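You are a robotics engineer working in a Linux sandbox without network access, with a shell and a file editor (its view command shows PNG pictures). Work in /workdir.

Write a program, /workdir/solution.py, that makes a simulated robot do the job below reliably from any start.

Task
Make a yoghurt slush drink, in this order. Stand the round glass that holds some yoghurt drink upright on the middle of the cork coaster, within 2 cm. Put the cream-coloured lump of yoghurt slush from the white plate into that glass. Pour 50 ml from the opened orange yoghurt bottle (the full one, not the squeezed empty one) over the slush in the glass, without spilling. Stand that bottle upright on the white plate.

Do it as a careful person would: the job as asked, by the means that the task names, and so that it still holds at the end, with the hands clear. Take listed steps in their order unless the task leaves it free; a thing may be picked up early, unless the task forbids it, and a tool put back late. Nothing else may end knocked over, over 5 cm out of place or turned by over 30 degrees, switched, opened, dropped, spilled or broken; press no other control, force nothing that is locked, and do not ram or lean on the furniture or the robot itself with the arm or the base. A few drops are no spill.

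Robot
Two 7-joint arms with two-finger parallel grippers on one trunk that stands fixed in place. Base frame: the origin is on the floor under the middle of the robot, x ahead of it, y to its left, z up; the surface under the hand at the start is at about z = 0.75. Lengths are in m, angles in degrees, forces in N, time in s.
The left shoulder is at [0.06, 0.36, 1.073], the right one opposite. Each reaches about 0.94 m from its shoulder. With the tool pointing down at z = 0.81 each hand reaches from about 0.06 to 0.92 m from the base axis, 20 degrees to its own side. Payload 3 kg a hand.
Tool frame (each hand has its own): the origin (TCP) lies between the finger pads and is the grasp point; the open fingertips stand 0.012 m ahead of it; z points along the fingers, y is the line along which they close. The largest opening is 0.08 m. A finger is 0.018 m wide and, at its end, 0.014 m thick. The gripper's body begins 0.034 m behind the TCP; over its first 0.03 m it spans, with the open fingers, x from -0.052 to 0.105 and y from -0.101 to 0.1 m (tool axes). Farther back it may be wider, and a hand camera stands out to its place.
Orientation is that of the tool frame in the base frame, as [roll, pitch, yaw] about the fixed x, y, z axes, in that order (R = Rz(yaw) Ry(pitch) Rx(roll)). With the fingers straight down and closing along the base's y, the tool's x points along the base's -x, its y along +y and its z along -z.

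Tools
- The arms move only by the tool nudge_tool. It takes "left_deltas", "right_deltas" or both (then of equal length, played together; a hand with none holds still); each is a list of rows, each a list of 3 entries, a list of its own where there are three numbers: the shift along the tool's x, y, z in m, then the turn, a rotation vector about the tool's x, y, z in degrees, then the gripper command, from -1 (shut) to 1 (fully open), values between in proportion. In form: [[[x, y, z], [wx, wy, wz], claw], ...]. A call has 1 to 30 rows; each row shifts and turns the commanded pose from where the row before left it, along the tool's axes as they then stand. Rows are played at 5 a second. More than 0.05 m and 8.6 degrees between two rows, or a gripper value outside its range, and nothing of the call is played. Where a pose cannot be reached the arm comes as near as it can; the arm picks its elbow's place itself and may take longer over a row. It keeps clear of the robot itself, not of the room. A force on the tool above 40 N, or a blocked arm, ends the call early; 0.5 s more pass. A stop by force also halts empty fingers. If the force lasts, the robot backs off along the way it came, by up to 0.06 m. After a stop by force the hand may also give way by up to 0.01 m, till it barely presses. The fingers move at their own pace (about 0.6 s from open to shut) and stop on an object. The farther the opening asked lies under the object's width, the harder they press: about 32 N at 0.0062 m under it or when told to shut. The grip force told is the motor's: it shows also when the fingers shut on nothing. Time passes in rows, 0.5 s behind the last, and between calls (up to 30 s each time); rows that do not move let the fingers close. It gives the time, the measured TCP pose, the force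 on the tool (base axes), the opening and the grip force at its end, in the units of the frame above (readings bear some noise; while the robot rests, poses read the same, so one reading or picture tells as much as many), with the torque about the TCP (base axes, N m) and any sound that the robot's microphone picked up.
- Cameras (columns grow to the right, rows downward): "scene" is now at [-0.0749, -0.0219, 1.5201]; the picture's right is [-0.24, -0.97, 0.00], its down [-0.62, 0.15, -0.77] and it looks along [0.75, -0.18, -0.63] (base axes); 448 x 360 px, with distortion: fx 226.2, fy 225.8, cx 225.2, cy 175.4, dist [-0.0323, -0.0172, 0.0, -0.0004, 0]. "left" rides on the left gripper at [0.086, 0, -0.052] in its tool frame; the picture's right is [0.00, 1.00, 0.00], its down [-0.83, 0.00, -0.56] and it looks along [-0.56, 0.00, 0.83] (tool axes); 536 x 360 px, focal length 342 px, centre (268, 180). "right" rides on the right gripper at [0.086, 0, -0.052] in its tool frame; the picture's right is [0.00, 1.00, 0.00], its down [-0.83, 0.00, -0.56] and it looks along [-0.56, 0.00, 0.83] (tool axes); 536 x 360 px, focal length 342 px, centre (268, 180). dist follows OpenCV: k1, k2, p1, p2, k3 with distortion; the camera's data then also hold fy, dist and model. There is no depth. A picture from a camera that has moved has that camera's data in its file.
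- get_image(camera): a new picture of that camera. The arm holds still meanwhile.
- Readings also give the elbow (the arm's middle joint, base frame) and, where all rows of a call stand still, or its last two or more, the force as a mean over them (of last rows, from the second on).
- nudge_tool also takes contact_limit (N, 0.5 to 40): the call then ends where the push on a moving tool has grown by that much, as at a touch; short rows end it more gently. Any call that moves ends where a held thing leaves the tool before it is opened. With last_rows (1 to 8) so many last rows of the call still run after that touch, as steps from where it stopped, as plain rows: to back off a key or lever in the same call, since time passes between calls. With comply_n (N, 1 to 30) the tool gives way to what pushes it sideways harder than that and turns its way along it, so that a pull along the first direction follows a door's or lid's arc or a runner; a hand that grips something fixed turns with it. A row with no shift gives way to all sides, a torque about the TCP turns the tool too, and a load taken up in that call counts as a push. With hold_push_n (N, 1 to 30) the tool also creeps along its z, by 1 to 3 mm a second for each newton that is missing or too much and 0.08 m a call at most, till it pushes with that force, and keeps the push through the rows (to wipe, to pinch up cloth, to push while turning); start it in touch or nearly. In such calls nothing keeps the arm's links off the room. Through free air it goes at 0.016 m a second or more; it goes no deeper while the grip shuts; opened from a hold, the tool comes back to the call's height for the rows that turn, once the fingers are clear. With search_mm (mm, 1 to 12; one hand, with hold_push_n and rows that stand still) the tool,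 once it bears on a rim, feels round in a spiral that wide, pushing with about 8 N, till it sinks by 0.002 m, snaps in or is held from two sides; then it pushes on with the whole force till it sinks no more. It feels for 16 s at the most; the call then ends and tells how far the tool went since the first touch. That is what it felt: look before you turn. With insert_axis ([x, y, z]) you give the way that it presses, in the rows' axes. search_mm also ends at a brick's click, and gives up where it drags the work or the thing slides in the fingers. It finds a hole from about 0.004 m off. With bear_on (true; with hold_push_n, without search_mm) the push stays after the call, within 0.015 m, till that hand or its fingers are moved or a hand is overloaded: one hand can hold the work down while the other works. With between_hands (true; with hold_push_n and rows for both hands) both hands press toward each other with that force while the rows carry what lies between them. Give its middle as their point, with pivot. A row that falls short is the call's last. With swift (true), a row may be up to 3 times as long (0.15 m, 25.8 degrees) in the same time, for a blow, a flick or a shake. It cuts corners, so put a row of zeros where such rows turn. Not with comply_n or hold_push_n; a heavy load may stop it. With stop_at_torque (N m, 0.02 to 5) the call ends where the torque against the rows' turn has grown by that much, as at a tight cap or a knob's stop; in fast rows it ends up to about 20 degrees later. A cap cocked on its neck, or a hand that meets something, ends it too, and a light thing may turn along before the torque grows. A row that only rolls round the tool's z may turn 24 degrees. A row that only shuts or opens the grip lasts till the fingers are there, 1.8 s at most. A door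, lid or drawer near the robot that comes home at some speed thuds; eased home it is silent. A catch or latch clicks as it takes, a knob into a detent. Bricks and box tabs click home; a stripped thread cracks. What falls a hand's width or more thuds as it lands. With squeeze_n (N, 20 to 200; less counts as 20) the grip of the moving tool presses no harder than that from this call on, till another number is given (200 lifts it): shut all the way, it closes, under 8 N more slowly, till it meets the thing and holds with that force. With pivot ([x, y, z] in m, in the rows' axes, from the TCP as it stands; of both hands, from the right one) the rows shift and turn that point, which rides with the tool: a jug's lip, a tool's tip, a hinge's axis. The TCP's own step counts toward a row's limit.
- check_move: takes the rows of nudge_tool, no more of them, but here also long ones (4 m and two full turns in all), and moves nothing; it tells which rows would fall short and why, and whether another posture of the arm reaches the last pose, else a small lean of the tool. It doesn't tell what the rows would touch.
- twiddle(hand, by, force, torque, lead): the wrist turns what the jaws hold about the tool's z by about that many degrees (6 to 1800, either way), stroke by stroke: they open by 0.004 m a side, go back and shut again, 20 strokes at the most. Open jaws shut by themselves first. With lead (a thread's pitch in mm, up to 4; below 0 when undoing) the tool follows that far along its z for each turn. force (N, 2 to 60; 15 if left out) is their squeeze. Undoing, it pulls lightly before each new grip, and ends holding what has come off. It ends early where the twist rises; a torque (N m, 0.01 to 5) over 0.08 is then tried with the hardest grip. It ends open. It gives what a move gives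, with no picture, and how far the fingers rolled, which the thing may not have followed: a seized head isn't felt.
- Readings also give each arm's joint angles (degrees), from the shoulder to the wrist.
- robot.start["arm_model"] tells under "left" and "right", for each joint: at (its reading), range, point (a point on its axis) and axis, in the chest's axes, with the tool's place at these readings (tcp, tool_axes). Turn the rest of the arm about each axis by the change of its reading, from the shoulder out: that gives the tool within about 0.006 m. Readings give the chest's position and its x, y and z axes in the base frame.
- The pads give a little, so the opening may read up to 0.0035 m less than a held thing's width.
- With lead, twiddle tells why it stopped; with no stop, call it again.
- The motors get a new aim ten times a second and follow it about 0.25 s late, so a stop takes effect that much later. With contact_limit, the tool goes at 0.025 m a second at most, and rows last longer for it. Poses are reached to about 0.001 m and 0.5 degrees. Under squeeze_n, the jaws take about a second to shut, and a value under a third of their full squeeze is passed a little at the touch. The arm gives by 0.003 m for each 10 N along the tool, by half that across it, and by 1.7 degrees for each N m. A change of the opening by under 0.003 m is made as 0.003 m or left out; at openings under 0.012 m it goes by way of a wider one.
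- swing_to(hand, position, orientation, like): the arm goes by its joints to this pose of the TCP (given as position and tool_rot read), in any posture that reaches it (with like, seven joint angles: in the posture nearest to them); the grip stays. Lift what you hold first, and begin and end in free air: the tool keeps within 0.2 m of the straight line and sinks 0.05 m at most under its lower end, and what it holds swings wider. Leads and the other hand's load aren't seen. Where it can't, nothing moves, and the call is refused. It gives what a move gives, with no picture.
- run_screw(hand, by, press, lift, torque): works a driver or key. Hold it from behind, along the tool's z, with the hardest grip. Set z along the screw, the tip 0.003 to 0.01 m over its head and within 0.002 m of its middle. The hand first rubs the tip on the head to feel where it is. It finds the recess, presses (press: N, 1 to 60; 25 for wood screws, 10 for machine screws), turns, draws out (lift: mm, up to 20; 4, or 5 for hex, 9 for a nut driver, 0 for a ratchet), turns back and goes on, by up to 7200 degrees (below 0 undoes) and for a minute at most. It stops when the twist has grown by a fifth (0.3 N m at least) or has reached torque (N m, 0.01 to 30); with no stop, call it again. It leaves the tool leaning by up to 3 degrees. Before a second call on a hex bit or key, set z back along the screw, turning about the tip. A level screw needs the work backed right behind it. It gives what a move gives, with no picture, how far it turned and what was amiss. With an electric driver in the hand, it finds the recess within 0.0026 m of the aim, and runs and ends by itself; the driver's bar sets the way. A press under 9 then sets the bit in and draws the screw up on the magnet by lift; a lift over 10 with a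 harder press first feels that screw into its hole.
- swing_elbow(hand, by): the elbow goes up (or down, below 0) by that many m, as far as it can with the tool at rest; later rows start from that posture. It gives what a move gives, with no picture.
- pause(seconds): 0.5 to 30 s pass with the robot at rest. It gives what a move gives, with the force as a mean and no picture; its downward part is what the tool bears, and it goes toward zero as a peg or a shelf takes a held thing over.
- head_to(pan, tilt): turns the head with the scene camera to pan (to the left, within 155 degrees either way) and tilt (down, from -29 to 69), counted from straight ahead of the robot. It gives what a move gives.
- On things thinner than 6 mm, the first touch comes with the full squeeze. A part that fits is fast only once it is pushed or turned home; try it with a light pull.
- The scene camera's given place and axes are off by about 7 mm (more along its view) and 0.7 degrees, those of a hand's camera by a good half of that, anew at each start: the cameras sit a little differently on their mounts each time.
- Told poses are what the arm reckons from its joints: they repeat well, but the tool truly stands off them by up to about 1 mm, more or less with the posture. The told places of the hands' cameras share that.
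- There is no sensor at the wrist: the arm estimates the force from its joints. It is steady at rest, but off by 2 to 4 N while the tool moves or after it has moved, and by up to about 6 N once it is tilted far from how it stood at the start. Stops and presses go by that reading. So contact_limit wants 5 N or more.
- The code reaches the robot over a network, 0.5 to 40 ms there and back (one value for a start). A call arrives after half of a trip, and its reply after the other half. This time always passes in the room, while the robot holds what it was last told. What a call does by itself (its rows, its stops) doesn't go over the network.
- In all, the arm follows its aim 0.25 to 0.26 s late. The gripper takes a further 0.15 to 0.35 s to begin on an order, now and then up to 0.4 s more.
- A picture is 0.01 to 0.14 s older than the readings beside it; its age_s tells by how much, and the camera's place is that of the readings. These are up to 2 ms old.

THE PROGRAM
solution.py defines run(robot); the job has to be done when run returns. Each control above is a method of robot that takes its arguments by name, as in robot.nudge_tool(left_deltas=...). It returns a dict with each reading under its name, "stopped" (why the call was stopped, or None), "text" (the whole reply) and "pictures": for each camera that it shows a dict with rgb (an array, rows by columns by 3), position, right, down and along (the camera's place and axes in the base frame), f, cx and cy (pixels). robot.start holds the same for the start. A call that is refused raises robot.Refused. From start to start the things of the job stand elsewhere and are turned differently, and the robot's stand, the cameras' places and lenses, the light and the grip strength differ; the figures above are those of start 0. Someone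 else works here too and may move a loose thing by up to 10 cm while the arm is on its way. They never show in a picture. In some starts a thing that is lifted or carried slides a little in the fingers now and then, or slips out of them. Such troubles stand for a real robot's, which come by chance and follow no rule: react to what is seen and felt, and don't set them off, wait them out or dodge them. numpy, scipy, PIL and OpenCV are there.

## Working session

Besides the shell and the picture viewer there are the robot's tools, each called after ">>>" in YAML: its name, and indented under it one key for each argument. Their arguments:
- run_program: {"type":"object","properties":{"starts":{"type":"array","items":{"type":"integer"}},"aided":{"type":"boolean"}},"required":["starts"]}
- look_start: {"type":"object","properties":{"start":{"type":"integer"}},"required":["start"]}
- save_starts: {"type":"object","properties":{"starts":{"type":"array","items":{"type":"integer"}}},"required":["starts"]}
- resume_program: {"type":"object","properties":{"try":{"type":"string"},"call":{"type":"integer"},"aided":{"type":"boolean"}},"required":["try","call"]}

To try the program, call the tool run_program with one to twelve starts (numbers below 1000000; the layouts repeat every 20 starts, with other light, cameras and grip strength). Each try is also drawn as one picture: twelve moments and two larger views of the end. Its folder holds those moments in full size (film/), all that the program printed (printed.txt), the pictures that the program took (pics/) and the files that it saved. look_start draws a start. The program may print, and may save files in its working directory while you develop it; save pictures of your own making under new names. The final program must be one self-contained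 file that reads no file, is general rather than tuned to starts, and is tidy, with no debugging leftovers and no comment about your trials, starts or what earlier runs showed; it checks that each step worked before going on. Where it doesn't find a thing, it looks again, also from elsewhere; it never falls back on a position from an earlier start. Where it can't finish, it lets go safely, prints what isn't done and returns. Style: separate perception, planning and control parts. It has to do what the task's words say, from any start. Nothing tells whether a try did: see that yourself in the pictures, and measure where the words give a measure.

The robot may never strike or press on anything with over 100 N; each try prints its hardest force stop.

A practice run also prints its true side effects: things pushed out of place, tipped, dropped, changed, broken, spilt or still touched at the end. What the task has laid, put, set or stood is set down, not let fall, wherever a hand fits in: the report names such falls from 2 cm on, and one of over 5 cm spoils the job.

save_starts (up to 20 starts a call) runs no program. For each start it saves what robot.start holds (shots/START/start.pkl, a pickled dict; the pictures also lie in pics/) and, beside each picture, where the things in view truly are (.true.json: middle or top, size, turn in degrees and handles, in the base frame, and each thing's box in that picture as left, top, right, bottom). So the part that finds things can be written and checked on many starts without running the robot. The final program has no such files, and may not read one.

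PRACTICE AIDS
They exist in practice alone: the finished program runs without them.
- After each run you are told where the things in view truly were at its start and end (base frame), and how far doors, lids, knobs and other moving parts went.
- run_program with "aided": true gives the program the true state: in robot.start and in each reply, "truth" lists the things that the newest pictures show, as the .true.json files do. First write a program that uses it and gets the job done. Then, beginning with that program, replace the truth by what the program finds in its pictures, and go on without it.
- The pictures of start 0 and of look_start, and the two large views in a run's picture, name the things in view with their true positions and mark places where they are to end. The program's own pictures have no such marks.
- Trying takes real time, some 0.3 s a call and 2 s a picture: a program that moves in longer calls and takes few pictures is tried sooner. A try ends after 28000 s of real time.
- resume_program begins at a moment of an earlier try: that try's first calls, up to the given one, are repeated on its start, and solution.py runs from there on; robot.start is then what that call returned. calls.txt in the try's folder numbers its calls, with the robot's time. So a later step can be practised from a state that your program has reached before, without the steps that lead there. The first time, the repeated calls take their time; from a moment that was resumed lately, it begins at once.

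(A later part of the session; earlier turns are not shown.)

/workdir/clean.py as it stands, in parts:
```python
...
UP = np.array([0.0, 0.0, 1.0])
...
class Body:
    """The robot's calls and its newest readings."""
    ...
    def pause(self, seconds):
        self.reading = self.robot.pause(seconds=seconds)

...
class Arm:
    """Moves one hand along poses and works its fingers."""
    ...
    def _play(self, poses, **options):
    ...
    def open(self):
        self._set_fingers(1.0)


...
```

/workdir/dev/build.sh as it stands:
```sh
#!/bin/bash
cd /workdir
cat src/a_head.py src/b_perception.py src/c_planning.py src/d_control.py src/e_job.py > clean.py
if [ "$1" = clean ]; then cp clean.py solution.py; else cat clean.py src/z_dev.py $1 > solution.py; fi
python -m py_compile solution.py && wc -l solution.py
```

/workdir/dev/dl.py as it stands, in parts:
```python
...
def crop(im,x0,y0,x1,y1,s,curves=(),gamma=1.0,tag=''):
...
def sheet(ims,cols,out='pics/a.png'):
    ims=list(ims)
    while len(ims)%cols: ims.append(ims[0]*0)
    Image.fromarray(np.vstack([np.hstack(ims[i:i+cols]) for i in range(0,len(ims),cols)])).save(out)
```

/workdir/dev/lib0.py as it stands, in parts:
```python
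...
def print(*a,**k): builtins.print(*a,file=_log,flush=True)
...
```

```bash
cd /workdir && grep -v "^    t" runs/022_start26/log.txt | cut -c1-130; python - <<'E'
import sys; sys.path.insert(0,'dev')
from dl import *
ims=[crop(cv2.imread(f)[...,::-1],118,180,418,360,1.3,tag=f[24:]) for f in sorted(glob.glob('runs/022_start26/v_*.png'))]
sheet(ims,3)
E
```

```text
before0_0.05 0.0799 [1.0, -2.6, 2.9] ([0.44, -0.18, 0.777], -90.0, 0)
shut0_0.05 0.0 [-0.5, -1.3, 10.3] ([0.452, -0.168, 0.777], -64.0, 0)
lift0_0.05 0.0 [0.6, -1.8, -0.3] ([0.45, -0.17, 0.777], -64.0, 0)
before0_0.046 0.0796 [-0.2, -0.8, 0.8] ([0.467, -0.153, 0.777], -59.0, 0)
shut0_0.046 0.0 [-2.0, -2.5, 18.2] ([0.466, -0.15, 0.777], -72.0, 0)
lift0_0.046 0.0 [-0.6, -2.1, 9.8] ([0.466, -0.15, 0.777], -72.0, 0)
before-60_0.046 0.0799 [-0.3, -0.1, 0.1] ([0.463, -0.154, 0.777], -72.0, 0)
shut-60_0.046 0.0 [0.5, -0.8, 1.2] ([0.469, -0.152, 0.777], -132.0, 0)
lift-60_0.046 0.0 [1.3, -1.0, -0.6] ([0.469, -0.152, 0.777], -132.0, 0)
before60_0.046 0.0796 [1.7, -2.1, 0.0] ([0.47, -0.153, 0.777], -130.0, 0)
shut60_0.046 0.0 [0.6, -0.7, 1.5] ([0.46, -0.159, 0.777], 138.0, 0)
lift60_0.046 0.0 [0.4, -0.5, 0.9] ([0.459, -0.159, 0.777], 138.0, 0)
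before0_0.042 0.0799 [0.3, -0.9, 0.7] ([0.463, -0.169, 0.777], 135.0, 0)
shut0_0.042 0.0 [1.0, -0.9, 1.1] ([0.462, -0.173, 0.777], 105.0, 0)
lift0_0.042 0.0 [0.2, 0.0, 4.3] ([0.462, -0.173, 0.777], 105.0, 0)
before-60_0.042 0.0799 [0.5, -0.4, -0.2] ([0.463, -0.172, 0.777], 105.0, 0)
shut-60_0.042 0.0 [1.9, -1.2, 1.2] ([0.459, -0.181, 0.777], 45.0, 0)
lift-60_0.042 0.0 [1.9, -1.6, 4.2] ([0.458, -0.181, 0.777], 45.0, 0)
before0_0.038 0.0799 [0.9, -0.7, 0.6] ([0.458, -0.181, 0.777], 45.0, 0)
shut0_0.038 0.0562 [-0.1, -1.8, 2.4] ([0.455, -0.178, 0.777], 36.0, 0)
the right arm did not get through a move (stopped in row 3 (right hand): the held thing left the tool; the commanded pose is now t
before-60_0.038 0.0799 [2.5, -2.2, -0.2] ([0.425, -0.209, 0.777], 37.0, 0)
shut-60_0.038 0.0558 [-0.3, -0.4, 3.2] ([0.425, -0.209, 0.778], 36.0, 2)
the right arm did not get through a move (stopped in row 3 (right hand): the held thing left the tool; the commanded pose is now t
before0_0.034 0.0799 [1.3, -1.0, 0.5] ([0.429, -0.203, 0.777], 47.0, 0)
shut0_0.034 0.0569 [1.2, -1.4, 1.9] ([0.429, -0.204, 0.777], 47.0, 0)
lift0_0.034 0.0 [1.5, -0.8, 1.1] ([0.426, -0.21, 0.777], 41.0, 0)
the right arm did not get through a move (stopped in row 1 (right hand): the held thing left the tool; the commanded pose is now t
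```

View /workdir/pics/a.png

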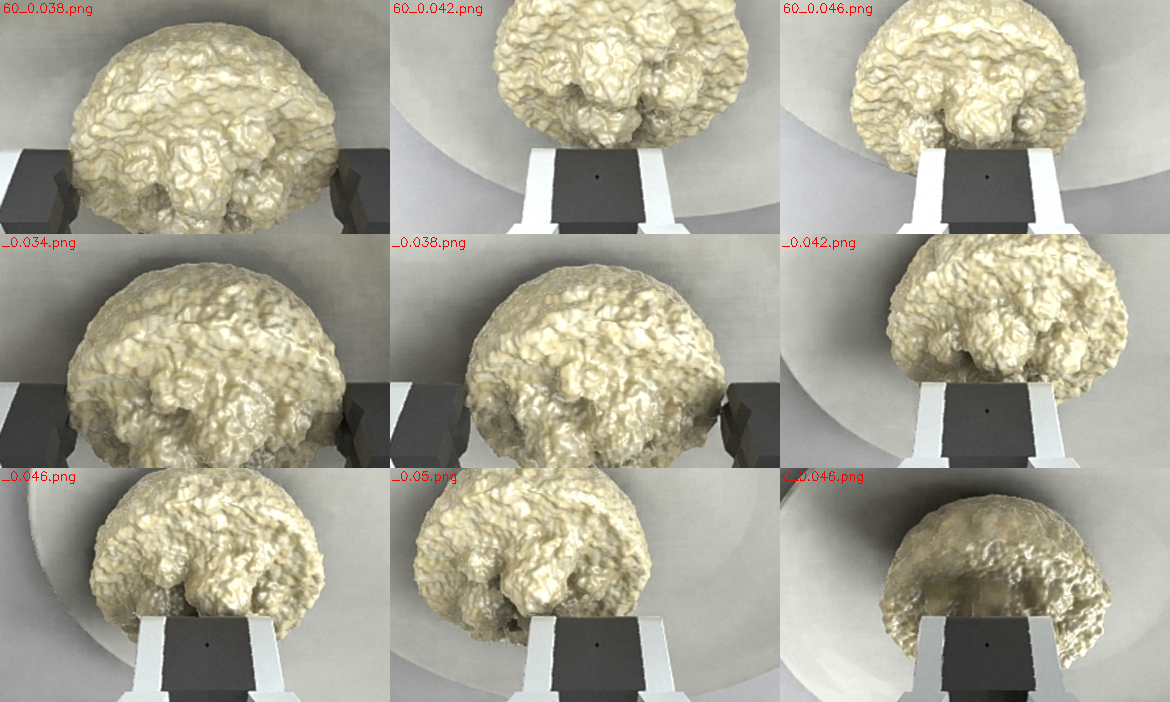

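```bash
cd /workdir && for s in 26 29 33 36; do echo "== $s"; grep -E " 1(0[5-9]|1[0-9]|2[01])\.[0-9] s" runs/020_start$s/calls.txt | tr '\n' ';'; echo; done; cat > dev/x_d3.py <<'E'

def state(robot, hand='right'):
    r = robot.get_image(camera=hand)
    t = {x['name']: x for x in r['truth']}
    return t.get('round glass'), t.get('lump of yoghurt slush')

def run(robot):
    rng = np.random.default_rng()
    body = Body(robot); arm = Arm(body, 'right'); arm.claw = -1.0
    g, l = state(robot)
    off = (np.array(l['centre']) - g['centre']) * [1, 1, 0]
    d = np.r_[rng.uniform(-0.0005, 0.0005, 2), 0]
    arm._play(np.array([arm.pose + np.r_[d - off - 0.002 * UP, 0, 0]] * 3))
    g, l = state(robot)
    arm.open()
    body.pause(3.0)
    ss = []
    for i in range(4):
        ss.append(state(robot)); _time.sleep(0.04)
    cs = np.array([s[1]['centre'] for s in ss])
    print('RESULT d', (d * 1e3).round(1)[:2], 'off', ((np.array(l['centre']) - g['centre']) * 1e3).round()[:2], 'tilt', l['tilt'], 'kick', ((np.array(ss[0][0]['centre']) - g['centre']) * 1e3).round()[:2], ss[0][0]['yaw'] - g['yaw'],
          'spin', ss[0][1]['yaw'] - l['yaw'], 'motion', (np.ptp(cs, axis=0) * 1e3).round(), 'at', ((cs[0] - ss[0][0]['centre']) * 1e3).round())
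E
dev/build.sh dev/x_d3.py
```

```text
== 26
67 106.1 s nudge_tool;68 106.1 s check_move;69 111.1 s nudge_tool;70 111.1 s get_image;71 112.7 s nudge_tool;72 112.7 s get_image;73 118.5 s nudge_tool;74 120.0 s nudge_tool;75 121.0 s pause;
== 29
70 105.0 s pause;71 106.5 s nudge_tool;72 106.5 s check_move;73 110.2 s nudge_tool;74 110.2 s get_image;75 111.8 s nudge_tool;76 111.8 s get_image;77 117.6 s nudge_tool;78 119.1 s nudge_tool;79 120.1 s pause;80 121.2 s nudge_tool;
== 33
68 106.9 s nudge_tool;69 106.9 s get_image;70 108.5 s nudge_tool;71 108.5 s get_image;72 114.3 s nudge_tool;73 115.9 s nudge_tool;74 116.9 s pause;75 118.1 s nudge_tool;76 119.4 s nudge_tool;77 119.5 s check_move;78 120.7 s nudge_tool;79 120.7 s get_image;80 120.9 s check_move;
== 36
68 106.7 s nudge_tool;69 106.7 s get_image;70 108.2 s nudge_tool;71 108.2 s get_image;72 114.0 s nudge_tool;73 115.5 s nudge_tool;74 116.5 s pause;75 117.6 s nudge_tool;76 118.9 s nudge_tool;77 119.0 s check_move;78 120.1 s nudge_tool;79 120.1 s get_image;80 120.3 s check_move;
1427 solution.py
```

```bash
cd /workdir && ls && ls dev runs | head -80 && wc -l src/*.py && cat dev/build.sh && cat dev/x_d3.py
```

```text
__pycache__
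clean.py
dev
pics
runs
shots
solution.py
src
start0
tools_summary.py
dev:
b1.py
b2.py
b3.py
b4.py
b5.py
ba.py
ba2.py
build.sh
cal.pkl
calf.pkl
cam.py
dl.py
ed.py
f1.py
f2.py
f3.py
f4.py
f5.py
g1.py
g2.py
g3.py
g4.py
g5.py
g6.py
h1.py
k1.py
kin.py
l1.py
lib0.py
lt.py
lu.py
m1.py
mont.py
pk.py
pv.py
s3.py
solution_keep.py
st1.py
sweep.py
sweep2.py
t1.py
t2.py
t3.py
t4.py
t5.py
t6.py
tr.py
x_c1.py
x_c2.py
x_d1.py
x_d2.py
x_d3.py
x_drop.py
x_lib.py
x_p1.py
x_p2.py
x_t.py

runs:
002_start0
003_start0
004_start0
005_start0
006_start13
006_start17
006_start18
006_start2
006_start3
006_start5
006_start6
006_start9
007_start0
007_start13
007_start22
007_start7
008_start0
008_start13
009_start0
010_start0
  180 src/a_head.py
  318 src/b_perception.py
  318 src/c_planning.py
  135 src/d_control.py
  408 src/e_job.py
   46 src/z_dev.py
 1405 total
#!/bin/bash
cd /workdir
cat src/a_head.py src/b_perception.py src/c_planning.py src/d_control.py src/e_job.py > clean.py
if [ "$1" = clean ]; then cp clean.py solution.py; else cat clean.py src/z_dev.py $1 > solution.py; fi
python -m py_compile solution.py && wc -l solution.py

def state(robot, hand='right'):
    r = robot.get_image(camera=hand)
    t = {x['name']: x for x in r['truth']}
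    return t.get('round glass'), t.get('lump of yoghurt slush')

def run(robot):
    rng = np.random.default_rng()
    body = Body(robot); arm = Arm(body, 'right'); arm.claw = -1.0
    g, l = state(robot)
    off = (np.array(l['centre']) - g['centre']) * [1, 1, 0]
    d = np.r_[rng.uniform(-0.0005, 0.0005, 2), 0]
    arm._play(np.array([arm.pose + np.r_[d - off - 0.002 * UP, 0, 0]] * 3))
    g, l = state(robot)
    arm.open()
    body.pause(3.0)
    ss = []
    for i in range(4):
        ss.append(state(robot)); _time.sleep(0.04)
    cs = np.array([s[1]['centre'] for s in ss])
    print('RESULT d', (d * 1e3).round(1)[:2], 'off', ((np.array(l['centre']) - g['centre']) * 1e3).round()[:2], 'tilt', l['tilt'], 'kick', ((np.array(ss[0][0]['centre']) - g['centre']) * 1e3).round()[:2], ss[0][0]['yaw'] - g['yaw'],
          'spin', ss[0][1]['yaw'] - l['yaw'], 'motion', (np.ptp(cs, axis=0) * 1e3).round(), 'at', ((cs[0] - ss[0][0]['centre']) * 1e3).round())
```

```bash
cd /workdir && cat src/a_head.py src/b_perception.py
```

```text
"""Make a yoghurt slush drink with a two-armed robot.

The glass goes onto the coaster, the slush into the glass, 50 ml of yoghurt drink
over the slush and the bottle onto the plate. The file has five parts: the things,
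perception, planning, control and the job itself.

Lengths are in metres and angles in degrees. A pose is [x, y, z, heading, pitch]: the
fingers point along the heading, pitched below the horizontal, with the hand camera on
their upper side (pitch 90 is straight down). The fingers always close horizontally.
"""
import itertools
from dataclasses import dataclass

import cv2
import numpy as np
from scipy import ndimage, optimize
from scipy.spatial import cKDTree
from scipy.spatial.transform import Rotation

TABLE = 0.75
PORTION_ML = 50.0
HANDS = ("left", "right")
UP = np.array([0.0, 0.0, 1.0])
OPEN = 0.08
FINGERTIP = 0.012
CAMERA_PLACE = np.array([0.086, 0.0, -0.052])
CAMERA_PITCH = 34.2


class Failure(Exception):
    """A step cannot be finished."""


def ramp(value, zero, one):
    """Map the range from zero to one onto 0..1, clipped."""
    return np.clip((value - zero) / (one - zero), 0.0, 1.0)


def circle(radius, height, count=24):
    angles = np.linspace(0, 2 * np.pi, count, endpoint=False)
    return np.c_[radius * np.cos(angles), radius * np.sin(angles), np.full(count, height)]


def disc(radius, height):
    return np.vstack([circle(radius, height, 10), circle(radius / 2, height, 5)])


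def direction(heading, pitch=0.0):
    """Unit vector along a heading, pitched below the horizontal."""
    heading, pitch = np.broadcast_arrays(np.radians(heading), np.radians(pitch))
    return np.stack([np.cos(pitch) * np.cos(heading), np.cos(pitch) * np.sin(heading), -np.sin(pitch)], -1)


def tool_axes(poses):
    """Rotation matrices of the tool at one or many poses."""
    heading, pitch = poses[..., 3], poses[..., 4]
    x, z = direction(heading, pitch - 90), direction(heading, pitch)
    return np.stack([x, np.cross(z, x), z], -1)


def read_tool(reading, hand):
    """Measured place and axes of a tool."""
    axes = Rotation.from_euler("xyz", reading[hand + "_tool_rot"], degrees=True).as_matrix()
    return np.array(reading[hand + "_position"]), axes


def gap(a, b):
    """Horizontal distance of two points."""
    return float(np.hypot(a[0] - b[0], a[1] - b[1]))


# ======================================================================================
# The things
# ======================================================================================

@dataclass(frozen=True, eq=False)
class Patch:
    """Points of a thing over which a picture's field has a telling mean."""
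    field: str
    points: np.ndarray
    bad: float
    good: float
    floor: float = 0.0


@dataclass(frozen=True, eq=False)
class Ring:
    """A level circle across which a field falls outward by some contrast, or shows a dark line."""
    field: str
    radius: float
    height: float
    contrast: float
    line: bool = False
    share: float = 0.9
    bulge: float = 0.0

    def outline(self, foot, eye):
        """The curve as seen from eye: a bulging ring is the outline of a flattened ball."""
        centre = foot + self.height * UP
        normal = (eye - centre) * [self.bulge, self.bulge, self.radius]
        turn = Rotation.from_rotvec(np.cross(UP, normal) / np.linalg.norm(normal))
        return centre + turn.apply(circle(1.0, 0.0, 90)) * [self.radius, self.radius, self.bulge]


@dataclass(frozen=True, eq=False)
class Kind:
    """What a round thing looks like. Heights count from its foot."""
    name: str
    profile: tuple
    edge: Ring
    patches: tuple
    seat: float = 0.0

    @property
    def radius(self):
        return max(radius for radius, _ in self.profile)

    @property
    def height(self):
        return self.profile[-1][1]

    def hull(self, foot, margin=0.002):
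        """Points around the thing, standing at foot."""
        return foot + np.vstack([circle(radius + margin, z + side * margin)
                                 for radius, z in self.profile for side in (-1, 1)])


GLASS = Kind(
    "glass", ((0.028, 0.0), (0.037, 0.01), (0.040, 0.026), (0.034, 0.07), (0.034, 0.092)),
    Ring("light", 0.032, 0.091, 0.2, line=True, share=0.5),
    (Patch("cream", disc(0.024, 0.02), 0.4, 0.8), Patch("cream", circle(0.056, 0.02), 0.7, 0.3),
     Patch("light", disc(0.015, 0.02), 4.2, 4.6)))
COASTER = Kind(
    "coaster", ((0.05, 0.0), (0.05, 0.006)),
    Ring("warm", 0.05, 0.005, 0.08),
    (Patch("cork", circle(0.045, 0.006), 0.3, 0.7), Patch("cork", circle(0.06, 0.003), 0.6, 0.25),
     Patch("cork", disc(0.034, 0.006), 0.5, 0.9)), seat=0.006)
PLATE = Kind(
    "plate", ((0.05, 0.0), (0.085, 0.02)),
    Ring("pale", 0.085, 0.02, 0.15),
    (Patch("white", circle(0.072, 0.016), 0.4, 0.8),), seat=0.006)
LUMP = Kind(
    "lump of slush", ((0.012, 0.0), (0.025, 0.01), (0.029, 0.022), (0.024, 0.032), (0.012, 0.042)),
    Ring("warm", 0.0295, 0.021, 0.03, bulge=0.017),
    (Patch("cream", disc(0.02, 0.026), 0.4, 0.8), Patch("cream", circle(0.04, 0.022), 0.6, 0.25),
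     Patch("rough", disc(0.01, 0.036), 0.018, 0.04), Patch("orange", circle(0.036, 0.022), 0.15, 0.03, floor=0.3)))
BOTTLE = Kind(
    "opened bottle", ((0.018, 0.0), (0.023, 0.03), (0.0235, 0.097)),
    Ring("shaded cream", 0.0215, 0.097, 0.35),
    (Patch("cream", disc(0.015, 0.097), 0.4, 0.8), Patch("cream", circle(0.029, 0.097), 0.7, 0.35),
     Patch("rough", disc(0.009, 0.097), 0.04, 0.02, floor=0.3),
     Patch("orange", np.vstack([circle(0.021, z, 12) for z in (0.03, 0.05, 0.07)]), 0.0, 0.1, floor=0.7)))
KINDS = (GLASS, COASTER, PLATE, LUMP, BOTTLE)

BOTTLE_LIP = 0.0217
BOTTLE_BORE = ((0.0155, 0.002), (0.017, 0.012), (0.0203, 0.028), (0.019, 0.045), (0.0204, 0.061), (0.0204, 0.097))


def bore_at(depth):
    """The bottle's inner radius at a depth under its lip."""
    radii, heights = np.array(BOTTLE_BORE).T
    return np.interp(BOTTLE.height - depth, heights, radii)


@dataclass(frozen=True, eq=False)
class Grip:
    """How a thing is held: the height of the grip, its width and force, and the tool's pitches, best first."""
    kind: Kind
    height: float
    width: float
    force: float
    pitches: tuple


GRIPS = {grip.kind: grip for grip in (
    Grip(GLASS, 0.078, 0.070, 28, (95, 103, 110, 85, 75)),
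    Grip(LUMP, 0.026, 0.0575, 20, (90, 98)),
    Grip(BOTTLE, 0.078, 0.043, 20, (38, 30, 46)))}


# ======================================================================================
# Perception
# ======================================================================================

class Pinhole:
    """The geometry of a picture: the camera's place, its right, down and along axes, and its lens."""

    def __init__(self, position, axes, picture):
        self.position, self.axes = position, axes
        self.focal = picture["f"]
        self.centre = np.array([picture["cx"], picture["cy"]]) - 0.5
        self.shape = picture["rgb"].shape[:2]

    def project(self, points):
        local = (points - self.position) @ self.axes
        return self.centre + self.focal * local[..., :2] / np.maximum(local[..., 2:], 1e-3)

    def on_level(self, pixels, z):
        """Where the rays through pixels meet the height z."""
        rays = np.c_[(pixels - self.centre) / self.focal, np.ones(len(pixels))] @ self.axes.T
        return self.position + rays * ((z - self.position[2]) / np.minimum(rays[:, 2], -1e-3))[:, None]

    def homography(self, z):
        """The map from [x, y, 1] at the height z to the picture."""
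        lens = np.array([[self.focal, 0, self.centre[0]], [0, self.focal, self.centre[1]], [0, 0, 1]])
        return lens @ self.axes.T @ np.c_[np.eye(3)[:, :2], z * UP - self.position]

    def pixel_size(self, point):
        return np.linalg.norm(point - self.position) / self.focal


def told_axes(picture):
    return np.array([picture["right"], picture["down"], picture["along"]]).T


def sample(image, pixels):
    """Interpolated values at pixels; NaN outside of the picture."""
    return ndimage.map_coordinates(image, [pixels[..., 1], pixels[..., 0]], order=1, cval=np.nan)


class HandCamera:
    """A hand's camera, with its colour cast and its true place on the mount."""

    def __init__(self, start, hand):
        picture = start["pictures"][hand]
        place, axes = read_tool(start, hand)
        self.told = Pinhole(axes.T @ (picture["position"] - place), axes.T @ told_axes(picture), picture)
        self.mount = self.told
        self.gains = np.ones(3)

    def calibrate(self, pictures):
        """Balance the colours on the table top and align the camera with the open fingers."""
        pixels = np.vstack([picture["rgb"][::4, ::4].reshape(-1, 3) for picture in pictures])
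        logs = np.log(pixels[(pixels.max(1) < 250) & (pixels.min(1) > 60)].astype(float))
        self.gains = np.exp(np.median(logs - logs.mean(1, keepdims=True), 0))
        light = np.log(np.mean([picture["rgb"].mean(2) for picture in pictures], 0) + 10)
        points, brighter = self._finger_edges()

        def mount(error):
            roll = Rotation.from_rotvec([0, 0, error[3] / 100]).as_matrix()
            return Pinhole(self.told.position + error[:3] / 1000, self.told.axes @ roll, pictures[0])

        def misfit(error, step):
            camera = mount(error)
            rise = sample(light, camera.project(points + step * brighter))
            rise -= sample(light, camera.project(points - step * brighter))
            return -np.nansum(np.tanh(rise / 0.6))

        shifts = itertools.product(*[np.arange(-12.0, 13.0, 2.0)] * 3, [0.0])
        error = min(map(np.array, shifts), key=lambda shift: misfit(shift, 0.0015))
        for step in (0.001, 0.0004):
            simplex = error + 1000 * step * np.vstack([np.zeros(4), np.eye(4)])
            error = optimize.minimize(misfit, error, (step,), "Nelder-Mead", options={"initial_simplex": simplex}).x
        self.mount = mount(error)

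    @staticmethod
    def _finger_edges():
        """Points on the edges of the dark pads and white backs of the fingers, and their brighter sides."""
        pad, back, tip = OPEN / 2 + 0.0095, OPEN / 2 + 0.0145, 0.0106
        edges = [(pad, z, 1, 0) for z in np.linspace(-0.003, 0.009, 14)]
        edges += [(back, z, -1, 0) for z in np.linspace(-0.003, 0.008, 6)]
        edges += [(y, tip, 0, 1) for y in np.linspace(OPEN / 2 + 0.001, pad - 0.0015, 12)]
        edges += [(y, tip, 0, -1) for y in np.linspace(pad + 0.001, back - 0.0015, 5)]
        both = np.array([(0.009, side * y, z, 0, side * dy, dz) for side in (-1, 1) for y, z, dy, dz in edges])
        return both[:, :3], both[:, 3:]

    def view(self, picture, opening=OPEN, blockers=()):
        """Make a view of a picture, leaving out the fingers (unless no opening is given) and other bodies."""
        axes = told_axes(picture) @ self.told.axes.T
        place = picture["position"] - axes @ self.told.position
        camera = Pinhole(place + axes @ self.mount.position, axes @ self.mount.axes, picture)
        bodies = list(blockers)
        if opening is not None:
            corners = itertools.product((-0.013, 0.011), (-0.002, 0.018), (-0.03, 0.014))
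            finger = np.array([(x, opening / 2 + y + (y > 0) * (z < 0) * 0.025, z) for x, y, z in corners])
            bodies += [place + finger * [1, side, 1] @ axes.T for side in (-1, 1)]
        hidden = np.zeros(camera.shape, np.uint8)
        for body in bodies:
            cv2.fillConvexPoly(hidden, cv2.convexHull(camera.project(body).clip(-9e3, 9e3).astype(np.int32)), 1)
        return View(camera.position, camera.axes, picture, self.gains, hidden > 0)


class View(Pinhole):
    """A picture, split into fields that tell colours and texture. Hidden pixels are NaN."""

    def __init__(self, position, axes, picture, gains, hidden):
        super().__init__(position, axes, picture)
        self.hidden = hidden
        self.grey = picture["rgb"].astype(np.float32).mean(2)
        image = cv2.GaussianBlur(picture["rgb"].astype(np.float32), (0, 0), 0.8)
        clipped = ramp(image.min(2, keepdims=True), 235, 252)
        image = (image / (gains + clipped * (1 - gains)) + 3).astype(np.float32)
        light = np.log(image.mean(2) + 10)
        warm, hue = self._tint(image)
        broad_warm, broad_hue = self._tint(cv2.GaussianBlur(image, (0, 0), 1.5))
        brown = ramp(broad_hue, 0.24, 0.33) * ramp(broad_hue, 0.72, 0.62)
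        fields = {
            "light": light,
            "warm": warm,
            "pale": light + 6 * np.clip(warm, -0.02, 0.03),
            "shaded cream": 6 * np.clip(warm, 0, 0.1) - light,
            "white": ramp(abs(warm), 0.06, 0.04) * ramp(light, 4.1, 4.5),
            "cream": ramp(warm, 0.03, 0.05) * ramp(warm, 0.16, 0.13) * ramp(hue, -0.4, -0.1) * ramp(hue, 0.45, 0.33),
            "cork": ramp(broad_warm, 0.1, 0.14) * ramp(broad_warm, 0.33, 0.28) * brown,
            "orange": ramp(warm, 0.15, 0.22) * brown,
            "rough": cv2.blur(abs(light - cv2.GaussianBlur(light, (0, 0), 2.0)), (5, 5)),
        }
        self.fields = {name: np.where(hidden, np.nan, field).astype(np.float32) for name, field in fields.items()}

    @staticmethod
    def _tint(image):
        """How far each pixel leans from blue to red, and whether toward yellow (0) or red (1)."""
        red, green, blue = np.moveaxis(image, 2, 0)
        return (red - blue) / image.sum(2), (red - green) / np.maximum(red - blue, 1.0)

    def read(self, field, feet, points):
        """Nearest values of a field at the points of a thing, for many places of its foot."""
        local = ((feet - self.position) @ self.axes).astype(np.float32)[:, None] + (points @ self.axes).astype(np.float32)
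        pixels = np.rint(self.centre + self.focal * local[..., :2] / np.maximum(local[..., 2:], 1e-3)).astype(int)
        inside = np.all((pixels >= 0) & (pixels < self.shape[::-1]), -1)
        pixels[~inside] = 0
        return np.where(inside, self.fields[field][pixels[..., 1], pixels[..., 0]], np.nan)


def seen_mean(values):
    """Row means over the values in view; NaN where none is."""
    seen = np.isfinite(values).sum(1)
    return np.where(seen > 0, np.nansum(values, 1) / np.maximum(seen, 1), np.nan)


def match_patch(view, patch, feet):
    quality = ramp(seen_mean(view.read(patch.field, feet, patch.points)), patch.bad, patch.good)
    return patch.floor + (1 - patch.floor) * np.nan_to_num(quality, nan=0.9)


def match_ring(view, ring, feet, cover):
    """How well a ring shows for many places of the foot, if the part cover of it has to be in view."""
    step = max(0.003, 2.5 * view.pixel_size(np.median(feet, 0)))

    def values(offset):
        return view.read(ring.field, feet, circle(ring.radius + offset, ring.height, 40))

    if ring.line:
        response = np.minimum(values(-step), values(step)) - np.minimum(values(-step / 4), values(step / 4))
    else:
        response = values(-step) - values(step)
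    shown = np.nan_to_num(seen_mean(np.clip(response / ring.contrast, -0.3, 1)))
    return shown / ring.share * ramp(np.isfinite(response).mean(1), cover - 0.2, cover)


def trace_edge(view, ring, points, reach):
    """Look across a round curve for its edge: the pixels found, the curve's normals and the edge's strength."""
    pixels = view.project(points)
    tangents = np.gradient(pixels, axis=0)
    normals = tangents[:, ::-1] * [1, -1] / np.linalg.norm(tangents, axis=1, keepdims=True)
    normals *= np.sign(np.sum((pixels - pixels.mean(0)) * normals))
    half = int(round(4 * (max(2.0, 0.002 / view.pixel_size(points.mean(0))) if ring.line else 1.5)))
    offsets = np.arange(-int(4 * reach) - half, int(4 * reach) + half + 1) / 4
    across = sample(view.fields[ring.field], pixels[:, None] + offsets[:, None] * normals[:, None])
    inner, middle, outer = across[:, :-2 * half], across[:, half:-half], across[:, 2 * half:]
    response = (inner + outer) / 2 - middle - abs(inner - outer) / 4 if ring.line else inner - outer
    seen = np.isfinite(response).all(1)
    response = np.nan_to_num(response)
    best = response.argmax(1)
    strength = np.where(seen, ramp(response.max(1), 0.25 * ring.contrast, ring.contrast), 0)
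    return pixels + offsets[half:-half][best, None] * normals, normals, strength


def fit_curve(view, ring, curve, guess, reaches=(5, 3, 2)):
    """Fit the parameters of curve(parameters) to a ring's edge. Gives them and the share of the curve that fits."""
    for reach in reaches:
        found, normals, strength = trace_edge(view, ring, curve(guess), reach)

        def misses(parameters):
            return np.sum((view.project(curve(parameters)) - found) * normals, 1)

        guess = optimize.least_squares(lambda p: np.r_[misses(p) * strength, 30 * (p - guess)], guess,
                                       loss="cauchy", f_scale=0.7, x_scale=0.001).x
    return guess, float(np.mean(strength * (abs(misses(guess)) < 1.5)))


@dataclass(frozen=True)
class Sighting:
    foot: np.ndarray
    score: float


def find(view, kind, z, near=None, within=np.inf, cover=0.9):
    """The best match of a thing with its foot at the height z, or None."""
    rows, columns = np.mgrid[-40:view.shape[0] + 40:2, -40:view.shape[1] + 40:2]
    feet = view.on_level(np.c_[columns.ravel(), rows.ravel()], z + kind.edge.height) - kind.edge.height * UP
    feet = feet[np.linalg.norm(feet - view.position, axis=1) < 0.85]
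    if near is not None:
        feet = feet[np.linalg.norm((feet - near)[:, :2], axis=1) < within]
    rim = view.read(kind.edge.field, feet, circle(kind.edge.radius, kind.edge.height, 8))
    feet = feet[np.isfinite(rim).mean(1) > cover - 0.3]
    scores = np.ones(len(feet))
    for patch in kind.patches:
        scores = scores * match_patch(view, patch, feet)
        feet, scores = feet[scores > 0.25], scores[scores > 0.25]
    if not len(feet):
        return None
    scores = scores * match_ring(view, kind.edge, feet, cover)
    foot = feet[scores.argmax()]
    outline = kind.edge.outline(foot, view.position) - foot
    reach = max(4.0, 0.004 / view.pixel_size(foot + kind.edge.height * UP))
    place, _ = fit_curve(view, kind.edge, lambda xy: outline + np.r_[xy, z], foot[:2], (reach, reach, 3))
    return Sighting(np.r_[place, z], min(1.0, float(scores.max())))


def agree(sightings):
    """The place on which the sightings of several views agree best, or None."""
    sightings = [sighting for sighting in sightings if sighting and sighting.score > 0.3]
    groups = [[other for other in sightings if gap(other.foot, one.foot) < 0.015] for one in sightings]
    groups = [group for group in groups if len(group) > 1 and max(sighting.score for sighting in group) > 0.5]
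    if not groups:
        return None
    best = max(groups, key=lambda group: sum(sighting.score ** 4 for sighting in group))
    return np.average([sighting.foot for sighting in best], 0, [sighting.score for sighting in best])


def stereo_points(view, others):
    """Points on the edges and marks of whatever stands on the table, by a sweep over heights."""
    def detail(one):
        light = np.log(one.grey + 15)
        return np.where(one.hidden, 0, cv2.GaussianBlur(light, (0, 0), 0.8) - cv2.GaussianBlur(light, (0, 0), 2.5))

    def local(image):
        return cv2.blur(image, (7, 7))

    own, details = detail(view), [detail(other) for other in others]
    energy = local(own * own)
    grain = 4 * np.percentile(energy[~view.hidden], 30) + 1.2e-4
    best, heights = np.zeros_like(own), np.zeros_like(own)
    drop = view.position[2] - TABLE
    baseline = max(np.linalg.norm(other.position - view.position) for other in others)
    for z in view.position[2] - 1 / np.arange(1 / (drop + 0.03), 1 / (drop - 0.33), 0.7 / (view.focal * baseline)):
        score = np.ones_like(own)
        for other, image in zip(others, details):
            warp = other.homography(z) @ np.linalg.inv(view.homography(z))
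            moved = cv2.warpPerspective(image, warp, own.shape[::-1], flags=cv2.INTER_LINEAR | cv2.WARP_INVERSE_MAP)
            score = np.minimum(score, 2 * local(own * moved) / (energy + local(moved * moved) + grain))
        heights[score > best] = z
        best = np.maximum(best, score)
    rows, columns = np.nonzero((best > 0.72) & (own * own > 0.5 * energy))
    points = view.on_level(np.c_[columns, rows], heights[rows, columns])
    return points[cKDTree(points).query_ball_point(points, 0.008, return_length=True) >= 12]


def places_around(point):
    offsets = np.arange(-0.007, 0.0071, 0.0005)
    return point + np.array(list(itertools.product(offsets, offsets, [0.0])))


def shows_slush(view, glass):
    """Whether the drink in a glass has a rough patch near its middle, as with the lump in it."""
    roughness = view.read("rough", places_around(glass), np.vstack([disc(0.009, 0.038), disc(0.006, 0.038)]))
    return np.mean(roughness > 0.018, 1).max() > 0.85


def fall_across(view, field, centres, arc):
    """How much a field falls outward across a level arc, for many places of its centre."""
    step = 2 * view.pixel_size(centres[0]) * arc / np.linalg.norm(arc, axis=1, keepdims=True)
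    return view.read(field, centres, arc - step) - view.read(field, centres, arc + step)


def match_drink(view, centres, arc, contrast=0.02):
    """How well the drink ends at an arc, for many places of its centre."""
    return np.nan_to_num(seen_mean(np.tanh(fall_across(view, "warm", centres, arc) / contrast)))


def gauge_bottle(view, mouth):
    """How deep under the lip the drink stands, or None. Seen aslant, it shows from the near lip to the far wall."""
    away = np.degrees(np.arctan2(*(mouth - view.position)[1::-1]))
    mouths, depths = places_around(mouth), np.arange(0.0025, 0.035, 0.0002)
    lips = match_drink(view, mouths, -BOTTLE_LIP * direction(away + np.linspace(-65, 65, 60)), 0.04)
    levels = mouths[lips.argmax()] - depths[:, None] * UP
    shores = match_drink(view, levels, bore_at(0.0) * direction(away + np.linspace(-40, 40, 60)))
    return depths[shores.argmax()] if min(lips.max(), shores.max()) > 0.55 else None


def look_into_bottle(view, mouth, slides, depths):
    """The place of the held bottle's mouth and the drink's depth under it, of these slides and depths, or None."""
    lip, matches = circle(BOTTLE_LIP, 0.0, 90), []
    for slide in slides:
        mouths, eye = places_around(mouth - slide * UP), view.position - mouth + slide * UP
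        edge = np.hypot(fall_across(view, "warm", mouths, lip) / 0.04, fall_across(view, "light", mouths, lip) / 0.3)
        lips = np.nan_to_num(seen_mean(np.tanh(edge)))
        for depth in depths:
            shore = circle(bore_at(depth), 0.0, 90)
            in_mouth = eye + (shore - depth * UP - eye) * eye[2] / (eye[2] + depth)
            shore = shore[np.linalg.norm(in_mouth, axis=1) < BOTTLE_LIP - 0.0005]
            scores = (lips + match_drink(view, mouths - depth * UP, shore)) / 2
            matches.append((scores.max(), mouths[scores.argmax()], depth))
    score, mouth, depth = max(matches, key=lambda match: match[0])
    return (mouth, depth) if score > 0.55 else None
```

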